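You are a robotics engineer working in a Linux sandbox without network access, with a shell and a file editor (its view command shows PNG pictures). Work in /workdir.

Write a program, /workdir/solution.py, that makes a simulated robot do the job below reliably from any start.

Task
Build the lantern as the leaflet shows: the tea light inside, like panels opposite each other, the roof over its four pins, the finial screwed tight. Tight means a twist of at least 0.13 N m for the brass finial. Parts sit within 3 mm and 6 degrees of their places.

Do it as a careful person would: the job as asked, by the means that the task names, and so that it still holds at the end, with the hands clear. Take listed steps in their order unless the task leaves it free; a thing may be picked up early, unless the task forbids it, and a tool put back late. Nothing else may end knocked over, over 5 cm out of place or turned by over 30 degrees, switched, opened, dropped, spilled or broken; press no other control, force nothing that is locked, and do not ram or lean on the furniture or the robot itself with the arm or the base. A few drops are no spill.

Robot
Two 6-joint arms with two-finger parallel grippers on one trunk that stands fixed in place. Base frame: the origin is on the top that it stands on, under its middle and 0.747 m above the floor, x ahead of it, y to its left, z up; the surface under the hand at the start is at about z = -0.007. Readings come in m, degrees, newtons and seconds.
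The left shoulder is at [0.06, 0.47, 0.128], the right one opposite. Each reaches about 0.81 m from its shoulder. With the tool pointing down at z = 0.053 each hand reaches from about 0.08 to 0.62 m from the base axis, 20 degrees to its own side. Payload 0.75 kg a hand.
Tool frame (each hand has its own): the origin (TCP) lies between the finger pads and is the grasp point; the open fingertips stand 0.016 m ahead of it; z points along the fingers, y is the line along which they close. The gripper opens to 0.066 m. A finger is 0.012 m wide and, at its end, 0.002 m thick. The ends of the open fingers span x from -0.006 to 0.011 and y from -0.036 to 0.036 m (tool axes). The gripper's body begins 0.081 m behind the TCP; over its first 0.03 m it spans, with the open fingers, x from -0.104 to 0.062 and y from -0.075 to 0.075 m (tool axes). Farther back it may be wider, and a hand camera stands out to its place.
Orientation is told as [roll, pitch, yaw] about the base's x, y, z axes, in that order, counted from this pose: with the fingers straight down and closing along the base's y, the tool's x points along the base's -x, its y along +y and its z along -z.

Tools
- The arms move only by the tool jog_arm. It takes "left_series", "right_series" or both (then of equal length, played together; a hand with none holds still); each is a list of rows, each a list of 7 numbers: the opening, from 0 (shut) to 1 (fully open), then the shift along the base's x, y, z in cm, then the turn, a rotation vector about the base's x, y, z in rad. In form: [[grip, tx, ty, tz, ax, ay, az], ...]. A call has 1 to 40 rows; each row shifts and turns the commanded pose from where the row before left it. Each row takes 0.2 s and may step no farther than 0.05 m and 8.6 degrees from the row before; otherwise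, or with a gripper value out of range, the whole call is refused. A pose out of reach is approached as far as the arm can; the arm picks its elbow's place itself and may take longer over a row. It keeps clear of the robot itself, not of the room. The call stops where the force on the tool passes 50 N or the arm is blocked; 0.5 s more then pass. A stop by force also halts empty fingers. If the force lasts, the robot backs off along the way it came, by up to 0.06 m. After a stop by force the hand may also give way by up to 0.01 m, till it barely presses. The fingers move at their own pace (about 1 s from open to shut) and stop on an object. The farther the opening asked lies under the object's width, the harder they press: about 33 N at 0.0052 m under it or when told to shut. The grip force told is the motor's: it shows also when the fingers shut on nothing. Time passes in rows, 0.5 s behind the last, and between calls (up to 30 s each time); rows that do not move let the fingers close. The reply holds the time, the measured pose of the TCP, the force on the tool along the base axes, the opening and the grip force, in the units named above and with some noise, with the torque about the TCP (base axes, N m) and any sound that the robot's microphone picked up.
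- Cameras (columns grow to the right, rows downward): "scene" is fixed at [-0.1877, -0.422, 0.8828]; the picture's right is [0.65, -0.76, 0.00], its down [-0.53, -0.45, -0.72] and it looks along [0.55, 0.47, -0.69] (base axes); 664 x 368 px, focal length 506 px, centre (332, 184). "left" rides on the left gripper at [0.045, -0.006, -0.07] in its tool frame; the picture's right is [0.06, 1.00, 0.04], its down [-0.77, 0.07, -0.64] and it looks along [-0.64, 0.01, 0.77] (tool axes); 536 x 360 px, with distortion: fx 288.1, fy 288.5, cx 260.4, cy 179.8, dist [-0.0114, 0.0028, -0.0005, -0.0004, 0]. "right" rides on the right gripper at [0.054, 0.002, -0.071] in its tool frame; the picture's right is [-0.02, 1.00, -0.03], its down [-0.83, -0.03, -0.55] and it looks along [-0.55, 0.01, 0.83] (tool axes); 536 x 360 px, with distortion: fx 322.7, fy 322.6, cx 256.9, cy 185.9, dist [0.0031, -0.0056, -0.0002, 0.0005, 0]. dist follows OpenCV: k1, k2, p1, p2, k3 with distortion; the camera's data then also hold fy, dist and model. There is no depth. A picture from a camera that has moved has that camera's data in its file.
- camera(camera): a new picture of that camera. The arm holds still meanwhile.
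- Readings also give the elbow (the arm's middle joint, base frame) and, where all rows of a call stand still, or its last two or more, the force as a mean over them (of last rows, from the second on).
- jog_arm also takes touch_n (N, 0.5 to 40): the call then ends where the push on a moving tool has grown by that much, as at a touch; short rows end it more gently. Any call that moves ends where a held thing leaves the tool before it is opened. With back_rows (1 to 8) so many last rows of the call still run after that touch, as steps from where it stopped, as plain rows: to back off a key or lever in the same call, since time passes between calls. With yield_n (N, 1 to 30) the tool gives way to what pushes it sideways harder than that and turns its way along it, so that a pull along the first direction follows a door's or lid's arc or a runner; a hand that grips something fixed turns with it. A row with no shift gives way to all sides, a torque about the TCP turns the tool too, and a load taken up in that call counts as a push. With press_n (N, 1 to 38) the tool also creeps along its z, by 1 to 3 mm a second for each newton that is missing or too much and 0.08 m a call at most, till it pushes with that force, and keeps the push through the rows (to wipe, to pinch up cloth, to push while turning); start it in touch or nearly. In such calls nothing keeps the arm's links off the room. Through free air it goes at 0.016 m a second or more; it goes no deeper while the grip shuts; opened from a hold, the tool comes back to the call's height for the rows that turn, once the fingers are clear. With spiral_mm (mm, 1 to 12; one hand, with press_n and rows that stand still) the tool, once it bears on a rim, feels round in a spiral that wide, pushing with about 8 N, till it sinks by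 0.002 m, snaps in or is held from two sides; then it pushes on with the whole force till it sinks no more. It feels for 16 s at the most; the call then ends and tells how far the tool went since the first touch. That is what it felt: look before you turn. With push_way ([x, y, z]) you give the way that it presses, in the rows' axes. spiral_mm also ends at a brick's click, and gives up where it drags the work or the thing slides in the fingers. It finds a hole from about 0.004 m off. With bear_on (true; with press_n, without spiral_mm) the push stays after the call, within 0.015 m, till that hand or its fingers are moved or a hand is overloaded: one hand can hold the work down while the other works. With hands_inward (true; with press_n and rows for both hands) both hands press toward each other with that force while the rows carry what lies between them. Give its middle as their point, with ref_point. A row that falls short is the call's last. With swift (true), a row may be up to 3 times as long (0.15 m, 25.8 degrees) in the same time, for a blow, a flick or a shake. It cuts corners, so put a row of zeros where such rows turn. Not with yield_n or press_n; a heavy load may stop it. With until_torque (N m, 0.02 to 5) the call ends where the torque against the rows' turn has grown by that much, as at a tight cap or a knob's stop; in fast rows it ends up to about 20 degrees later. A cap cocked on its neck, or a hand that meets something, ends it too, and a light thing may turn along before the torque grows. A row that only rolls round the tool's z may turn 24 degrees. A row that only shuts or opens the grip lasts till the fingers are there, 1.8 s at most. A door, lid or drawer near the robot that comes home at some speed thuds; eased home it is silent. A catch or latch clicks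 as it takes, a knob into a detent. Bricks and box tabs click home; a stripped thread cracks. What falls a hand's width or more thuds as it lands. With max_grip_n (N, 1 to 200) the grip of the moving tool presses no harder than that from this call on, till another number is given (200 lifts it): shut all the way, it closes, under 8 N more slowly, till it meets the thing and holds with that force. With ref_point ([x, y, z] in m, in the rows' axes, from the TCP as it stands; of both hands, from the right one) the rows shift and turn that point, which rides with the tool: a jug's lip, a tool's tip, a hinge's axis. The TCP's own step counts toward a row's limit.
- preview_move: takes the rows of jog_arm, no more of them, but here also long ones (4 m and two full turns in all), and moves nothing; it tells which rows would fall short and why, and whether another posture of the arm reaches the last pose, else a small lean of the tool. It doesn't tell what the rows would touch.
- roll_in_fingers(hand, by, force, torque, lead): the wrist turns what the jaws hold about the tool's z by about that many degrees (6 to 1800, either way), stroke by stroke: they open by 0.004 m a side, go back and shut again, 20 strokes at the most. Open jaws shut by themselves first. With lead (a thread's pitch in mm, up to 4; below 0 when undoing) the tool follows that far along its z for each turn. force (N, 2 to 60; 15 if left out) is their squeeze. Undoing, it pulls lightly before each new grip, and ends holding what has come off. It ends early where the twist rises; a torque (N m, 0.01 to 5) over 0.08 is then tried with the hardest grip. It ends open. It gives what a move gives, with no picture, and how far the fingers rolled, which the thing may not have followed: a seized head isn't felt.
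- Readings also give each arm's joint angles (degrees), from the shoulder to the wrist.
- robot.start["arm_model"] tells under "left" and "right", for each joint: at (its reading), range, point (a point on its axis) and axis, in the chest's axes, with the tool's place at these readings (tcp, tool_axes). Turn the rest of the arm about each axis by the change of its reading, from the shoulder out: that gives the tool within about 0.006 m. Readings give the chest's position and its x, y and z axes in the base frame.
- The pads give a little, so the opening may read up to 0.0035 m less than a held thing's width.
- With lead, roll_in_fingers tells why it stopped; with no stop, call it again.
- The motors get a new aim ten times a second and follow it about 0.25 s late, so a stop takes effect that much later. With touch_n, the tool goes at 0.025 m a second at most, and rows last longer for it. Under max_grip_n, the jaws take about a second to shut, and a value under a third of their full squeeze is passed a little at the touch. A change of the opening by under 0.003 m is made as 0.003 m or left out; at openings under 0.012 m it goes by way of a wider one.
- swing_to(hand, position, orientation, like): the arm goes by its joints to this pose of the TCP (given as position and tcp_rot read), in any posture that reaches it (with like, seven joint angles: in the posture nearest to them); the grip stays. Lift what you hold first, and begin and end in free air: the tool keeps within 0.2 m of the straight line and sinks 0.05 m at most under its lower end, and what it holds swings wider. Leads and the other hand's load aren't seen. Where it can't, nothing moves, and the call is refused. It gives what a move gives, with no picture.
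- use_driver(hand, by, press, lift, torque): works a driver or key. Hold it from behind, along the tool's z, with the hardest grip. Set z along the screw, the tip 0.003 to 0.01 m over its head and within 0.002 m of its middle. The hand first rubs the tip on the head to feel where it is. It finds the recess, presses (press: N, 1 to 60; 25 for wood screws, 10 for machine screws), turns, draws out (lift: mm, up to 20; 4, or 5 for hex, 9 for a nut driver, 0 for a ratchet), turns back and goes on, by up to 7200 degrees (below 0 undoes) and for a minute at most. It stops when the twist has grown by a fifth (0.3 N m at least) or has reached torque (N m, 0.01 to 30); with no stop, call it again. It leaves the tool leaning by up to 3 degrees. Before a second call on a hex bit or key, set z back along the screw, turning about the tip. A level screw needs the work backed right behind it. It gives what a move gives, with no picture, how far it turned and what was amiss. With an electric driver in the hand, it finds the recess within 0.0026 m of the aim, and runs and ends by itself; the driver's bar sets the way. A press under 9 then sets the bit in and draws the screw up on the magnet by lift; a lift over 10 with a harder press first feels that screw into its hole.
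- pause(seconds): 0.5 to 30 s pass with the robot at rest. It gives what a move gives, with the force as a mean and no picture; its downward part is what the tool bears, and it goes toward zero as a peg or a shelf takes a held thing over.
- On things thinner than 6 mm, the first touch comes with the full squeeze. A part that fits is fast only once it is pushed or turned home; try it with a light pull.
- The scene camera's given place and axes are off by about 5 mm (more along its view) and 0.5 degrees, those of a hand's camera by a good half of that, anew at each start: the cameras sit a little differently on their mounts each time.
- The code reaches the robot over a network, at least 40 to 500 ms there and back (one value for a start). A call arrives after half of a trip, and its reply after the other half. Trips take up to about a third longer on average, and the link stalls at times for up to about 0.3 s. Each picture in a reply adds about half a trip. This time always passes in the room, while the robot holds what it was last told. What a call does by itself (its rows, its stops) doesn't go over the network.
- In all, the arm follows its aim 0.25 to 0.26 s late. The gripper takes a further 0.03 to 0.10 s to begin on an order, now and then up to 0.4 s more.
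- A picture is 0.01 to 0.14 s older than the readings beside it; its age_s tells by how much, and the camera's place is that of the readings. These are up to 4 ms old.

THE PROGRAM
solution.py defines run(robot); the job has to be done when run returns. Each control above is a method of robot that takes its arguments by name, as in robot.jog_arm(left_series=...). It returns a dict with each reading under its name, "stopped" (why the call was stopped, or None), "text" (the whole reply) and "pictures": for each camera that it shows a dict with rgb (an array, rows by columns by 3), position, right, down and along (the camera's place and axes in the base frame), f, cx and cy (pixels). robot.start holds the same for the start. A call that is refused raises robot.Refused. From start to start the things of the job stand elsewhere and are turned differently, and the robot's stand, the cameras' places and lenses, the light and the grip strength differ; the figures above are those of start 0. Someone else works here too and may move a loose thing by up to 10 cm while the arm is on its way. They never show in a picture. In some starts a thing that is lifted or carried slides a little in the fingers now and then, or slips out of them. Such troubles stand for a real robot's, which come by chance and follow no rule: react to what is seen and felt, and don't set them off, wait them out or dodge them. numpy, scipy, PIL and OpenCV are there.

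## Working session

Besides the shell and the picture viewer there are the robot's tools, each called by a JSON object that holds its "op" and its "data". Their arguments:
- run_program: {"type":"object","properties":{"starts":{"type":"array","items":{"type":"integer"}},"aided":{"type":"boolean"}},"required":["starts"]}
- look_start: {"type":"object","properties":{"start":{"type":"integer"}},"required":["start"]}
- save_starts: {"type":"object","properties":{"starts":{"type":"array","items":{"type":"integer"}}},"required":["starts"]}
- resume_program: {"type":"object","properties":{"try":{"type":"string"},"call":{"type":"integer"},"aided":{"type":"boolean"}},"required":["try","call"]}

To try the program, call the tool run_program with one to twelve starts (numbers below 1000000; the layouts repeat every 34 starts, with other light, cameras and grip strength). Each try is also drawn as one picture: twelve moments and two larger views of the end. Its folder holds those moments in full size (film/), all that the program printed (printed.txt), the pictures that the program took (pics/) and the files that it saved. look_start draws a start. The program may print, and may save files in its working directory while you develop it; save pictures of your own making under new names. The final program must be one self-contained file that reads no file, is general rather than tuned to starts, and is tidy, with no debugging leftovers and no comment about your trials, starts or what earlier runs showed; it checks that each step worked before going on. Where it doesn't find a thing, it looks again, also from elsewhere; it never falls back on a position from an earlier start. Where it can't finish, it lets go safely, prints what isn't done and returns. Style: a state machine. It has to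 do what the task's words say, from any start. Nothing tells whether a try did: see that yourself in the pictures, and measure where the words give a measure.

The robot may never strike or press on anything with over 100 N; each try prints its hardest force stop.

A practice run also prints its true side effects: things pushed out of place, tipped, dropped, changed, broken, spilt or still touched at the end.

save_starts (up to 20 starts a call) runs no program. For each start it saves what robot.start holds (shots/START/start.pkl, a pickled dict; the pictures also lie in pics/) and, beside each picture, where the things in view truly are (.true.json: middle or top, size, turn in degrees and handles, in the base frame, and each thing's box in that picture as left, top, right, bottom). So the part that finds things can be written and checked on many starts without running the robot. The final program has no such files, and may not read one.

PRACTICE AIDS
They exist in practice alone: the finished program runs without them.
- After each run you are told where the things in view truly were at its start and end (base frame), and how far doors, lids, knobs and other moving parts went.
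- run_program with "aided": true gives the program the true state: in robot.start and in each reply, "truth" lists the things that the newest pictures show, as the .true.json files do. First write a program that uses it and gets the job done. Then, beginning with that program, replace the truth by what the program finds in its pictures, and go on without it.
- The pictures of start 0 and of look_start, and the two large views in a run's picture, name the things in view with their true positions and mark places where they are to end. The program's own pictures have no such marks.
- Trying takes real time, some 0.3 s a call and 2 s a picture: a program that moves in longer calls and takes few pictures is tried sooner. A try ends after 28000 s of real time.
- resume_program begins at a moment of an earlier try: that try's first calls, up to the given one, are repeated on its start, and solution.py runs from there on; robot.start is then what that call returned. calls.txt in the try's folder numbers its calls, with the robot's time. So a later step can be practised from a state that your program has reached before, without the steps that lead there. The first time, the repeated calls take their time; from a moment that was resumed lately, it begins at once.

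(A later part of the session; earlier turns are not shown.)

{"op": "run_program", "data": {"starts": [204,205,206,208,209,211,212,213,214,217,226,235], "aided": true}}

```text
start 204: the program ran to its end; ended at 1532 s after 725 calls; force stops 0; side effects: none; picture: runs/038_start204/film.png
truly, at the start (base frame, m): battery tea light middle [0.287, -0.042, 0.02], turned -29.0 degrees; fir panel middle [0.333, 0.231, 0.05], turned 86.0 degrees; fir panel middle [0.461, 0.222, 0.05], turned 86.0 degrees; star panel middle [0.342, 0.363, 0.05], turned 86.0 degrees; star panel middle [0.454, 0.357, 0.05], turned 83.0 degrees; lantern roof middle [0.412, -0.237, 0.023], turned 171.0 degrees; brass finial middle [0.257, 0.086, 0.015], turned 39.0 degrees; lantern frame middle [0.375, 0.055, 0.064], turned -94.0 degrees; lantern board middle [0.375, 0.055, 0.003], turned -94.0 degrees; lantern leaflet middle [0.648, 0.015, 0.125], turned -93.0 degrees; beeswax candle middle [0.381, -0.416, 0.048], turned -148.0 degrees
truly, at the end (base frame, m): fir panel middle [0.328, 0.059, 0.066], turned 85.0 degrees; star panel middle [0.371, 0.008, 0.066], turned 175.0 degrees; star panel middle [0.379, 0.102, 0.066], turned 175.0 degrees; lantern roof middle [0.375, 0.055, 0.137], turned 175.0 degrees; brass finial middle [0.375, 0.055, 0.167], turned 147.0 degrees; beeswax candle middle [0.381, -0.416, 0.048], turned -148.0 degrees; brass candle cup middle [0.286, -0.491, 0.019], turned -63.0 degrees; brass candle cup middle [0.353, -0.481, 0.019], turned -64.0 degrees; brass candle cup middle [0.229, -0.563, 0.019], turned -120.0 degrees; brass candle cup middle [0.32, -0.571, 0.019], turned -85.0 degrees; beeswax candle middle [0.479, -0.398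, 0.048], turned -134.0 degrees; beeswax candle middle [0.458, -0.515, 0.048], turned -61.0 degrees; beeswax candle middle [0.463, -0.591, 0.048], turned -70.0 degrees; advent ring middle [0.32, -0.738, 0.017], turned -94.0 degrees; advent board middle [0.32, -0.739, 0.006], turned -94.0 degrees
lift: the left arm was stopped: stopped in row 6 (left hand): the held thing left the tool; the commanded pose is now the measured one
The lantern is built.

start 205: the program ran to its end; ended at 1468 s after 854 calls; force stops 0; side effects: none; picture: runs/038_start205/film.png
truly, at the start (base frame, m): battery tea light middle [0.276, -0.294, 0.022], turned 76.0 degrees; fir panel middle [0.468, 0.31, 0.052], turned -93.0 degrees; fir panel middle [0.441, 0.177, 0.052], turned 83.0 degrees; star panel middle [0.344, 0.317, 0.052], turned 87.0 degrees; star panel middle [0.336, 0.188, 0.052], turned 87.0 degrees; lantern roof middle [0.426, -0.22, 0.025], turned 13.0 degrees; brass finial middle [0.269, 0.069, 0.017], turned 10.0 degrees; lantern frame middle [0.379, 0.017, 0.065], turned -93.0 degrees; lantern board middle [0.379, 0.017, 0.006], turned -93.0 degrees; brass candle cup middle [0.321, -0.453, 0.022], turned -74.0 degrees; lantern leaflet middle [0.649, 0.037, 0.128], turned -96.0 degrees; beeswax candle middle [0.381, -0.483, 0.05], turned -124.0 degrees; beeswax candle middle [0.434, -0.498, 0.05], turned -104.0 degrees
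truly, at the end (base frame, m): battery tea light middle [0.38, 0.015, 0.037], turned 95.0 degrees; star panel middle [0.383, 0.062, 0.067], turned -3.0 degrees; star panel middle [0.377, -0.03, 0.067], turned -3.0 degrees; lantern roof middle [0.38, 0.016, 0.136], turned -4.0 degrees; brass finial middle [0.38, 0.016, 0.165], turned 173.0 degrees; brass candle cup middle [0.256, -0.441, 0.022], turned -60.0 degrees; beeswax candle middle [0.381, -0.483, 0.05], turned -124.0 degrees; brass candle cup middle [0.321, -0.453, 0.022], turned -74.0 degrees; brass candle cup middle [0.269, -0.508, 0.022], turned -97.0 degrees; beeswax candle middle [0.434, -0.498, 0.05], turned -104.0 degrees; beeswax candle middle [0.39, -0.585, 0.05], turned -141.0 degrees; beeswax candle middle [0.432, -0.551, 0.05], turned -107.0 degrees; brass candle cup middle [0.327, -0.594, 0.022], turned -95.0 degrees; advent ring middle [0.336, -0.778, 0.02], turned -94.0 degrees
inspect: the finial is not where it was
The lantern is built.

start 206: the program ran to its end; ended at 1227 s after 627 calls; force stops 0; side effects: none; picture: runs/038_start206/film.png
truly, at the start (base frame, m): battery tea light middle [0.327, -0.169, 0.022], turned 174.0 degrees; fir panel middle [0.404, 0.375, 0.052], turned 85.0 degrees; fir panel middle [0.374, 0.239, 0.052], turned 97.0 degrees; star panel middle [0.258, 0.373, 0.052], turned 92.0 degrees; star panel middle [0.286, 0.236, 0.052], turned 87.0 degrees; lantern roof middle [0.462, -0.25, 0.025], turned -8.0 degrees; brass finial middle [0.151, -0.055, 0.008], turned -179.0 degrees; lantern frame middle [0.32, 0.071, 0.065], turned -88.0 degrees; lantern board middle [0.32, 0.071, 0.005], turned -88.0 degrees; beeswax candle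 middle [0.09, -0.21, 0.004], turned 97.0 degrees; lantern leaflet middle [0.596, 0.105, 0.127], turned -88.0 degrees
truly, at the end (base frame, m): fir panel middle [0.273, 0.07, 0.068], turned 91.0 degrees; star panel middle [0.32, 0.117, 0.068], turned -179.0 degrees; star panel middle [0.321, 0.023, 0.068], turned 1.0 degrees; lantern roof middle [0.32, 0.071, 0.138], turned 90.0 degrees; brass finial middle [0.32, 0.071, 0.168], turned 60.0 degrees; brass candle cup middle [0.28, -0.451, 0.02], turned 58.0 degrees; brass candle cup middle [0.229, -0.454, 0.019], turned -78.0 degrees; beeswax candle middle [0.353, -0.475, 0.013], turned 121.0 degrees; beeswax candle middle [0.328, -0.512, 0.012], turned -88.0 degrees; brass candle cup middle [0.324, -0.543, 0.02], turned -36.0 degrees; beeswax candle middle [0.36, -0.563, 0.013], turned -78.0 degrees; beeswax candle middle [0.09, -0.21, 0.004], turned 97.0 degrees; advent ring middle [0.331, -0.731, 0.018], turned -86.0 degrees; advent board middle [0.343, -0.73, 0.007], turned -89.0 degrees; lantern frame middle [0.32, 0.071, 0.065], turned -89.0 degrees; lantern board middle [0.32, 0.071, 0.005], turned -88.0 degrees
The lantern is built.

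start 208: the program ran to its end; ended at 1532 s after 810 calls; force stops 0; side effects: none; picture: runs/038_start208/film.png
truly, at the start (base frame, m): battery tea light middle [0.298, -0.133, 0.026], turned -148.0 degrees; fir panel middle [0.306, 0.166, 0.055], turned 88.0 degrees; fir panel middle [0.428, 0.162, 0.055], turned 88.0 degrees; star panel middle [0.431, 0.289, 0.055], turned -92.0 degrees; star panel middle [0.291, 0.298, 0.055], turned -95.0 degrees; lantern roof middle [0.401, -0.235, 0.029], turned 36.0 degrees; brass finial middle [0.164, -0.127, 0.013], turned -128.0 degrees; lantern frame middle [0.353, 0.0, 0.068], turned -92.0 degrees; lantern board middle [0.353, 0.0, 0.01], turned -92.0 degrees; lantern leaflet middle [0.616, -0.014, 0.133], turned -92.0 degrees
truly, at the end (base frame, m): battery tea light middle [0.356, -0.002, 0.041], turned -98.0 degrees; fir panel middle [0.4, -0.003, 0.07], turned 89.0 degrees; fir panel middle [0.31, -0.001, 0.07], turned 88.0 degrees; star panel middle [0.354, -0.047, 0.07], turned -1.0 degrees; star panel middle [0.357, 0.043, 0.07], turned 178.0 degrees; lantern roof middle [0.355, -0.002, 0.137], turned -2.0 degrees; brass finial middle [0.355, -0.002, 0.166], turned -11.0 degrees; brass candle cup middle [0.222, -0.499, 0.024], turned -40.0 degrees; brass candle cup middle [0.314, -0.504, 0.024], turned -53.0 degrees; beeswax candle middle [0.374, -0.528, 0.052], turned -81.0 degrees; beeswax candle middle [0.44, -0.503, 0.052], turned -120.0 degrees; beeswax candle middle [0.4, -0.58, 0.052], turned -93.0 degrees; brass candle cup middle [0.211, -0.592, 0.024], turned -64.0 degrees; brass candle cup middle [0.341, -0.586, 0.024], turned -45.0 degrees; beeswax candle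 middle [0.399, -0.632, 0.052], turned -92.0 degrees
The lantern is built.

start 209: the program ran to its end; ended at 1529 s after 806 calls; force stops 0; side effects: none; picture: runs/038_start209/film.png
truly, at the start (base frame, m): battery tea light middle [0.274, -0.194, 0.021], turned 117.0 degrees; fir panel middle [0.397, 0.284, 0.051], turned 95.0 degrees; fir panel middle [0.409, 0.153, 0.051], turned 95.0 degrees; star panel middle [0.251, 0.259, 0.051], turned 89.0 degrees; star panel middle [0.283, 0.141, 0.051], turned 95.0 degrees; lantern roof middle [0.441, -0.304, 0.024], turned -37.0 degrees; brass finial middle [0.218, 0.077, 0.016], turned 159.0 degrees; lantern frame middle [0.352, -0.024, 0.064], turned -85.0 degrees; lantern board middle [0.352, -0.024, 0.004], turned -85.0 degrees; lantern leaflet middle [0.621, 0.015, 0.127], turned -84.0 degrees; beeswax candle middle [0.446, -0.45, 0.048], turned -67.0 degrees
truly, at the end (base frame, m): battery tea light middle [0.353, -0.024, 0.036], turned -174.0 degrees; fir panel middle [0.306, -0.027, 0.067], turned 95.0 degrees; star panel middle [0.349, 0.023, 0.067], turned 5.0 degrees; star panel middle [0.356, -0.07, 0.067], turned 5.0 degrees; lantern roof middle [0.352, -0.024, 0.137], turned -176.0 degrees; brass finial middle [0.352, -0.024, 0.167], turned -158.0 degrees; beeswax candle middle [0.446, -0.45, 0.048], turned -67.0 degrees; brass candle cup middle [0.351, -0.549, 0.019], turned -52.0 degrees; brass candle cup middle [0.275, -0.578, 0.019], turned -63.0 degrees; beeswax candle middle [0.45, -0.511, 0.048], turned -41.0 degrees; beeswax candle middle [0.459, -0.57, 0.048], turned -122.0 degrees; brass candle cup middle [0.296, -0.651, 0.019], turned -44.0 degrees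; brass candle cup middle [0.369, -0.638, 0.019], turned -115.0 degrees; beeswax candle middle [0.475, -0.683, 0.048], turned -79.0 degrees
pick: the tea light is not where it was
The lantern is built.

start 211: the program ran to its end; ended at 1277 s after 691 calls; force stops 0; side effects: none; picture: runs/038_start211/film.png
truly, at the start (base frame, m): battery tea light middle [0.287, -0.14, 0.02], turned 26.0 degrees; fir panel middle [0.418, 0.279, 0.05], turned 89.0 degrees; fir panel middle [0.432, 0.147, 0.05], turned 87.0 degrees; star panel middle [0.294, 0.281, 0.05], turned 89.0 degrees; star panel middle [0.292, 0.152, 0.05], turned 89.0 degrees; lantern roof middle [0.383, -0.289, 0.023], turned 110.0 degrees; brass finial middle [0.187, -0.123, 0.007], turned 95.0 degrees; lantern frame middle [0.341, -0.016, 0.063], turned -91.0 degrees; lantern board middle [0.341, -0.016, 0.004], turned -91.0 degrees; lantern leaflet middle [0.61, -0.007, 0.127], turned -93.0 degrees; beeswax candle middle [0.418, -0.472, 0.049], turned -84.0 degrees; brass candle cup middle [0.299, -0.472, 0.02], turned -79.0 degrees; brass candle cup middle [0.214, -0.495, 0.02], turned -85.0 degrees; beeswax candle middle [0.39, -0.537, 0.049], turned -60.0 degrees
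truly, at the end (base frame, m): battery tea light middle [0.342, -0.019, 0.036], turned 84.0 degrees; fir panel middle [0.297, -0.017, 0.065], turned -92.0 degrees; fir panel middle [0.388, -0.021, 0.065], turned 88.0 degrees; star panel middle [0.344, 0.027, 0.065], turned -2.0 degrees; star panel middle [0.341, -0.064, 0.065], turned -2.0 degrees; lantern roof middle [0.343, -0.019, 0.134], turned 178.0 degrees; brass finial middle [0.343, -0.019, 0.163], turned 49.0 degrees; brass candle cup middle [0.299, -0.472, 0.02], turned -79.0 degrees; brass candle cup middle [0.214, -0.495, 0.02], turned -85.0 degrees; beeswax candle middle [0.418, -0.472, 0.049], turned -84.0 degrees; beeswax candle middle [0.39, -0.537, 0.049], turned -60.0 degrees; brass candle cup middle [0.347, -0.584, 0.02], turned -125.0 degrees; beeswax candle middle [0.458, -0.546, 0.048], turned -91.0 degrees; beeswax candle middle [0.388, -0.643, 0.048], turned -136.0 degrees; brass candle cup middle [0.22, -0.654, 0.02], turned -60.0 degrees
inspect: the finial is not where it was
The lantern is built.

start 212: the simulator could not run this start; take another

start 213: the program ran to its end; ended at 1455 s after 752 calls; force stops 0; side effects: none; picture: runs/038_start213/film.png
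truly, at the start (base frame, m): battery tea light middle [0.318, -0.152, 0.02], turned -91.0 degrees; fir panel middle [0.329, 0.119, 0.049], turned 87.0 degrees; fir panel middle [0.429, 0.132, 0.049], turned 81.0 degrees; star panel middle [0.318, 0.245, 0.049], turned 95.0 degrees; star panel middle [0.455, 0.238, 0.049], turned 87.0 degrees; lantern roof middle [0.384, -0.279, 0.023], turned -134.0 degrees; brass finial middle [0.245, -0.126, 0.016], turned -137.0 degrees; lantern frame middle [0.372, -0.045, 0.061], turned -93.0 degrees; lantern board middle [0.372, -0.045, 0.005], turned -93.0 degrees; lantern leaflet middle [0.644, 0.01, 0.128], turned -91.0 degrees; beeswax candle middle [0.394, -0.49, 0.049], turned -109.0 degrees
truly, at the end (base frame, m): battery tea light middle [0.37, -0.046, 0.035], turned -122.0 degrees; fir panel middle [0.326, -0.043, 0.064], turned 87.0 degrees; star panel middle [0.368, -0.09, 0.064], turned 177.0 degrees; star panel middle [0.373, -0.001, 0.064], turned 177.0 degrees; lantern roof middle [0.37, -0.046, 0.13], turned -94.0 degrees; brass finial middle [0.37, -0.046, 0.159], turned 82.0 degrees; beeswax candle middle [0.394, -0.49, 0.049], turned -109.0 degrees; brass candle cup middle [0.332, -0.517, 0.02], turned -141.0 degrees; brass candle cup middle [0.22, -0.522, 0.02], turned -82.0 degrees; beeswax candle middle [0.389, -0.545, 0.049], turned -130.0 degrees; beeswax candle middle [0.402, -0.6, 0.049], turned -59.0 degrees; brass candle cup middle [0.282, -0.627, 0.02], turned -65.0 degrees; beeswax candle middle [0.393, -0.653, 0.049], turned -71.0 degrees; brass candle cup middle [0.248, -0.691, 0.02], turned -119.0 degrees
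inspect: the tea light is not where it was
inspect: the finial is not where it was
inspect: the finial is not where it was
The lantern is built.

start 214: the program ran to its end; ended at 1535 s after 739 calls; force stops 0; side effects: none; picture: runs/038_start214/film.png
truly, at the start (base frame, m): battery tea light middle [0.276, -0.167, 0.023], turned -163.0 degrees; fir panel middle [0.316, 0.394, 0.052], turned 78.0 degrees; fir panel middle [0.282, 0.278, 0.052], turned -85.0 degrees; star panel middle [0.395, 0.42, 0.052], turned 94.0 degrees; star panel middle [0.404, 0.284, 0.052], turned -87.0 degrees; lantern roof middle [0.424, -0.197, 0.026], turned -76.0 degrees; brass finial middle [0.212, 0.114, 0.018], turned -142.0 degrees; beeswax candle middle [0.429, -0.458, 0.05], turned -100.0 degrees; beeswax candle middle [0.429, -0.51, 0.05], turned -100.0 degrees; beeswax candle middle [0.429, -0.405, 0.05], turned -87.0 degrees; beeswax candle middle [0.429, -0.353, 0.05], turned -78.0 degrees; advent ring middle [0.35, -0.687, 0.019], turned -90.0 degrees; advent board middle [0.349, -0.688, 0.01], turned -90.0 degrees; advent leaflet middle [0.612, -0.676, 0.13], turned -90.0 degrees; lantern frame middle [0.348, 0.119, 0.064], turned -90.0 degrees; lantern board middle [0.348, 0.119, 0.007], turned -90.0 degrees
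truly, at the end (base frame, m): fir panel middle [0.305, 0.118, 0.066], turned 89.0 degrees; star panel middle [0.349, 0.162, 0.066], turned 179.0 degrees; star panel middle [0.348, 0.073, 0.066], turned 179.0 degrees; lantern roof middle [0.349, 0.118, 0.133], turned 89.0 degrees; brass finial middle [0.349, 0.118, 0.161], turned -52.0 degrees; brass candle cup middle [0.324, -0.41, 0.021], turned -90.0 degrees; brass candle cup middle [0.327, -0.496, 0.021], turned -91.0 degrees; beeswax candle middle [0.429, -0.405, 0.05], turned -87.0 degrees; beeswax candle middle [0.429, -0.458, 0.05], turned -100.0 degrees; beeswax candle middle [0.429, -0.353, 0.05], turned -78.0 degrees; beeswax candle middle [0.429, -0.51, 0.05], turned -100.0 degrees; advent ring middle [0.35, -0.687, 0.019], turned -90.0 degrees; advent board middle [0.349, -0.688, 0.01], turned -90.0 degrees; lantern frame middle [0.349, 0.118, 0.064], turned -91.0 degrees; lantern board middle [0.349, 0.118, 0.007], turned -90.0 degrees
The lantern is built.

start 217: the program ran to its end; ended at 1413 s after 695 calls; force stops 0; side effects: none; picture: runs/038_start217/film.png
truly, at the start (base frame, m): battery tea light middle [0.289, -0.131, 0.017], turned -125.0 degrees; fir panel middle [0.301, 0.353, 0.046], turned 88.0 degrees; fir panel middle [0.275, 0.225, 0.046], turned 76.0 degrees; star panel middle [0.405, 0.366, 0.046], turned 89.0 degrees; star panel middle [0.434, 0.224, 0.046], turned 83.0 degrees; lantern roof middle [0.421, -0.196, 0.02], turned 135.0 degrees; brass finial middle [0.181, -0.025, 0.004], turned 142.0 degrees; lantern frame middle [0.344, 0.063, 0.059], turned -92.0 degrees; lantern board middle [0.344, 0.063, 0.001], turned -92.0 degrees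; lantern leaflet middle [0.608, 0.055, 0.124], turned -92.0 degrees; beeswax candle middle [0.385, -0.392, 0.043], turned -90.0 degrees
truly, at the end (base frame, m): fir panel middle [0.299, 0.064, 0.061], turned 88.0 degrees; lantern roof middle [0.344, 0.062, 0.128], turned -93.0 degrees; brass finial middle [0.344, 0.062, 0.157], turned 55.0 degrees; brass candle cup middle [0.249, -0.417, 0.015], turned -137.0 degrees; beeswax candle middle [0.385, -0.392, 0.043], turned -90.0 degrees; brass candle cup middle [0.313, -0.433, 0.015], turned -91.0 degrees; beeswax candle middle [0.383, -0.519, 0.043], turned -115.0 degrees; brass candle cup middle [0.315, -0.524, 0.015], turned -61.0 degrees; beeswax candle middle [0.356, -0.586, 0.043], turned -124.0 degrees; beeswax candle middle [0.454, -0.488, 0.043], turned -83.0 degrees; brass candle cup middle [0.21, -0.572, 0.015], turned -101.0 degrees; advent ring middle [0.326, -0.732, 0.014], turned -90.0 degrees; advent board middle [0.328, -0.734, 0.004], turned -91.0 degrees; lantern frame middle [0.344, 0.062, 0.059], turned -92.0 degrees
inspect: the finial is not where it was
The lantern is built.

start 226: the program ran to its end; ended at 1263 s after 633 calls; force stops 0; side effects: none; picture: runs/038_start226/film.png
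truly, at the start (base frame, m): battery tea light middle [0.284, -0.144, 0.022], turned 0.0 degrees; fir panel middle [0.457, 0.268, 0.053], turned 89.0 degrees; fir panel middle [0.413, 0.145, 0.053], turned 75.0 degrees; star panel middle [0.333, 0.276, 0.053], turned 85.0 degrees; star panel middle [0.31, 0.142, 0.053], turned 87.0 degrees; lantern roof middle [0.413, -0.25, 0.025], turned 5.0 degrees; brass finial middle [0.161, -0.16, 0.006], turned 73.0 degrees; lantern frame middle [0.356, -0.033, 0.066], turned -93.0 degrees; lantern board middle [0.356, -0.033, 0.005], turned -93.0 degrees; lantern leaflet middle [0.625, -0.054, 0.128], turned -94.0 degrees
truly, at the end (base frame, m): battery tea light middle [0.356, -0.033, 0.038], turned 58.0 degrees; fir panel middle [0.309, -0.03, 0.068], turned 87.0 degrees; fir panel middle [0.403, -0.036, 0.068], turned 87.0 degrees; star panel middle [0.358, 0.014, 0.068], turned 177.0 degrees; star panel middle [0.353, -0.08, 0.068], turned -3.0 degrees; lantern roof middle [0.356, -0.032, 0.139], turned 86.0 degrees; brass finial middle [0.356, -0.032, 0.169], turned -15.0 degrees; beeswax candle middle [0.36, -0.559, 0.047], turned -69.0 degrees; brass candle cup middle [0.259, -0.567, 0.021], turned -106.0 degrees; beeswax candle middle [0.423, -0.556, 0.047], turned -48.0 degrees; beeswax candle middle [0.39, -0.613, 0.047], turned -94.0 degrees; brass candle cup middle [0.188, -0.6, 0.021], turned -126.0 degrees; brass candle cup middle [0.316, -0.631, 0.021], turned -133.0 degrees; beeswax candle middle [0.388, -0.665, 0.047], turned -96.0 degrees; brass candle cup middle [0.188, -0.678, 0.021], turned -69.0 degrees
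The lantern is built.

start 235: the program ran to its end; ended at 1391 s after 776 calls; force stops 0; side effects: none; picture: runs/038_start235/film.png
truly, at the start (base frame, m): battery tea light middle [0.294, -0.189, 0.026], turned -83.0 degrees; fir panel middle [0.313, 0.139, 0.056], turned -91.0 degrees; fir panel middle [0.437, 0.136, 0.056], turned 89.0 degrees; star panel middle [0.332, 0.266, 0.056], turned 86.0 degrees; star panel middle [0.42, 0.267, 0.056], turned -89.0 degrees; lantern roof middle [0.389, -0.307, 0.029], turned 19.0 degrees; brass finial middle [0.253, -0.099, 0.021], turned -42.0 degrees; lantern frame middle [0.362, -0.029, 0.068], turned -91.0 degrees; lantern board middle [0.362, -0.029, 0.01], turned -91.0 degrees; lantern leaflet middle [0.615, -0.103, 0.133], turned -91.0 degrees; beeswax candle middle [0.389, -0.465, 0.054], turned -81.0 degrees
truly, at the end (base frame, m): battery tea light middle [0.363, -0.028, 0.041], turned -48.0 degrees; fir panel middle [0.409, -0.029, 0.071], turned -91.0 degrees; fir panel middle [0.317, -0.027, 0.071], turned 89.0 degrees; star panel middle [0.362, -0.074, 0.071], turned 179.0 degrees; star panel middle [0.364, 0.018, 0.071], turned -1.0 degrees; lantern roof middle [0.363, -0.027, 0.139], turned -91.0 degrees; brass finial middle [0.363, -0.027, 0.169], turned -120.0 degrees; beeswax candle middle [0.389, -0.465, 0.054], turned -81.0 degrees; brass candle cup middle [0.326, -0.477, 0.025], turned -95.0 degrees; brass candle cup middle [0.225, -0.502, 0.025], turned -125.0 degrees; beeswax candle middle [0.434, -0.54, 0.054], turned -81.0 degrees; brass candle cup middle [0.234, -0.609, 0.025], turned -48.0 degrees; brass candle cup middle [0.301, -0.629, 0.025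], turned -62.0 degrees; beeswax candle middle [0.384, -0.634, 0.054], turned -62.0 degrees; beeswax candle middle [0.479, -0.564, 0.054], turned -78.0 degrees
The lantern is built.
```

```bash
cd /workdir && ls tools src && python3 tools/judge.py 038
```

```text
src:
a_base.py
b_vision.py
c_parts.py
d_fingers.py
e_arm.py
f2_search.py
f_world.py
g_sight.py
h_plan.py
i_job.py

tools:
body.py
brief.py
build.py
calls.py
checks.py
common.py
creep.py
creep2.py
dbg.sh
ed.py
final.py
first.sh
free.py
judge.py
lay.py
mont.py
moves.py
parts_param.py
pics.py
plantest.py
resume.py
servo.py
sounds.py
track.py
038_start204 frame moved 0 tilt 0 | lig 0/0/0 fir 1/-1/0 fir 0/-1/0 sta 0/-1/0 sta 0/-1/0 roo 0/-0/0 fin 0/-0/0
038_start205 frame moved 1 tilt 0 | lig 1/-0/0 fir 1/-1/0 fir 1/-1/0 sta 1/-1/0 sta 1/-1/0 roo 0/-0/0 fin 0/-0/0
038_start206 frame moved 0 tilt 0 | lig 1/0/0 fir 1/0/0 fir 0/0/0 sta 1/0/0 sta 1/0/0 roo 0/0/0 fin 0/0/0
038_start208 frame moved 3 tilt 0 | lig 1/0/0 fir 1/-0/0 fir 1/-0/0 sta 1/-0/0 sta 0/-0/0 roo 0/-1/0 fin 0/-0/0
038_start209 frame moved 0 tilt 0 | lig 1/0/0 fir 1/0/0 fir 1/0/0 sta 1/0/0 sta 1/0/0 roo 0/1/0 fin 0/1/0
038_start211 frame moved 4 tilt 0 | lig 1/1/0 fir 1/-1/0 fir 0/-1/0 sta 1/-1/0 sta 1/-1/0 roo 0/0/0 fin 0/0/0
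038_start213 frame moved 2 tilt 0 | lig 0/1/0 fir 1/1/0 fir 1/1/0 sta 0/1/0 sta 1/1/0 roo 0/1/0 fin 0/1/0
038_start214 frame moved 1 tilt 0 | lig 1/1/0 fir 0/-0/0 fir 1/-0/0 sta 1/-0/0 sta 1/-0/0 roo 0/1/0 fin 0/0/0
038_start217 frame moved 1 tilt 0 | lig 0/-0/0 fir 1/-0/0 fir 0/-0/0 sta 1/-0/0 sta 0/-0/0 roo 0/-0/0 fin 0/0/0
038_start226 frame moved 0 tilt 0 | lig 0/0/0 fir 1/-1/0 fir 1/-1/0 sta 1/-1/0 sta 0/-1/0 roo 1/0/0 fin 1/0/0
038_start235 frame moved 1 tilt 0 | lig 0/0/0 fir 0/0/0 fir 0/0/0 sta 0/0/0 sta 0/0/0 roo 1/1/0 fin 1/1/0
```

```bash
cd /workdir && python3 tools/brief.py 038; cat tools/final.py; cat tools/judge.py; wc src/*
```

```text
204(L0) c724 t1527 pecks  grips 9 -1..2 | !lift@433:left arm was stopped: stopped in row 6 (left hand): held thing left to put_down:finial@489 S0
205(L1) c853 t1463 pecks  grips 20 -3..5 | !inspect@430:finial is not where it was S12
206(L2) c626 t1221 pecks  grips 10 -1..2 | S0
208(L4) c809 t1526 pecks sta1  grips 23 -3..4 | S12
209(L5) c805 t1523 pecks  grips 20 -3..2 | !pick@100:tea light is not where it was S8
211(L7) c690 t1272 pecks fin1  grips 9 -4..6 | !inspect@402:finial is not where it was S0
213(L9) c751 t1450 pecks sta1 fin1  grips 9 -2..1 | !inspect@96:tea light is not where it was !inspect@430:finial is not where it was !inspect@473:finial is not where it was S0
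214(L10) c738 t1529 pecks fir1  grips 13 -2..1 | put_down:tea light@110 S0
217(L13) c694 t1408 pecks  grips 9 -3..2 | !inspect@416:finial is not where it was S0
226(L22) c632 t1258 pecks  grips 9 -5..4 | slid:star@261(1,5,8d) S0
235(L31) c775 t1387 pecks  grips 21 -2..4 | S8
import glob,re,ast
text="\n\n".join(open(f).read() for f in sorted(glob.glob('/workdir/src/*.py')))
text="".join(l for l in text.splitlines(True) if not l.lstrip().startswith('debug('))
assert 'debug' not in text
ast.parse(text)
open('/workdir/solution.py','w').write(text); open('/workdir/final.py','w').write(text)
print(text.count('\n'),'lines')
"""judge.py RUNIDX: parts' last true offsets from their seats (aided runs)"""
import sys,glob,pickle,numpy as np
np.set_printoptions(precision=1,suppress=True,linewidth=200)
for d in sorted(glob.glob(f'/workdir/runs/{sys.argv[1]}*'),key=lambda d:int(d.split('start')[-1])):
    L=pickle.load(open(d+'/log.pkl','rb')); F=None; S={}; sc=1; first=None
    for n,k,r in L:
        if 'snap' in k: sc=k['snap']['scale']
        T=r.get('truth',[])
        for t in T:
            if t['name']=='lantern frame': F=t; first=first or t
        if F is None or not any(t is F for t in T): continue
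        a=np.radians(F['yaw']+90); R=np.array([[np.cos(a),np.sin(a),0],[-np.sin(a),np.cos(a),0],[0,0,1]])
        for t in T:
            v=R@(np.array(t['centre'])-F['centre'])*1000
            if t['name'].split()[-1] in('light','panel','roof','finial') and np.hypot(*v[:2])<60:
                s=np.round(v[:2]/47/sc); S[t['name'].split()[0][:4] if 'panel' in t['name'] else t['name'].split()[-1],*s]=(np.hypot(*(v[:2]-s*47.07*sc)),v[2],t['tilt'])
    Z={'light':-28.3,'fir':2.6,'star':2.6,'roof':72.6,'finial':102.6}
    print(d.split('/')[-1],'frame moved %.0f tilt %d |'%(1000*np.linalg.norm(np.subtract(F['centre'],first['centre'])),F['tilt']),' '.join('%s %.0f/%.0f/%d'%(k[0][:3],v[0],v[1]-Z[k[0]]*sc,v[2]) for k,v in S.items() if v[0]<20 and v[1]-Z[k[0]]*sc<100))
   178    788   6608 src/a_base.py
   436   2444  20349 src/b_vision.py
   100    516   4521 src/c_parts.py
    59    384   3128 src/d_fingers.py
   337   1802  15940 src/e_arm.py
    44    285   2322 src/f2_search.py
   191   1037   8711 src/f_world.py
   227   1279  11786 src/g_sight.py
   128    920   7057 src/h_plan.py
   492   2246  22590 src/i_job.py
  2192  11701 103012 total
```

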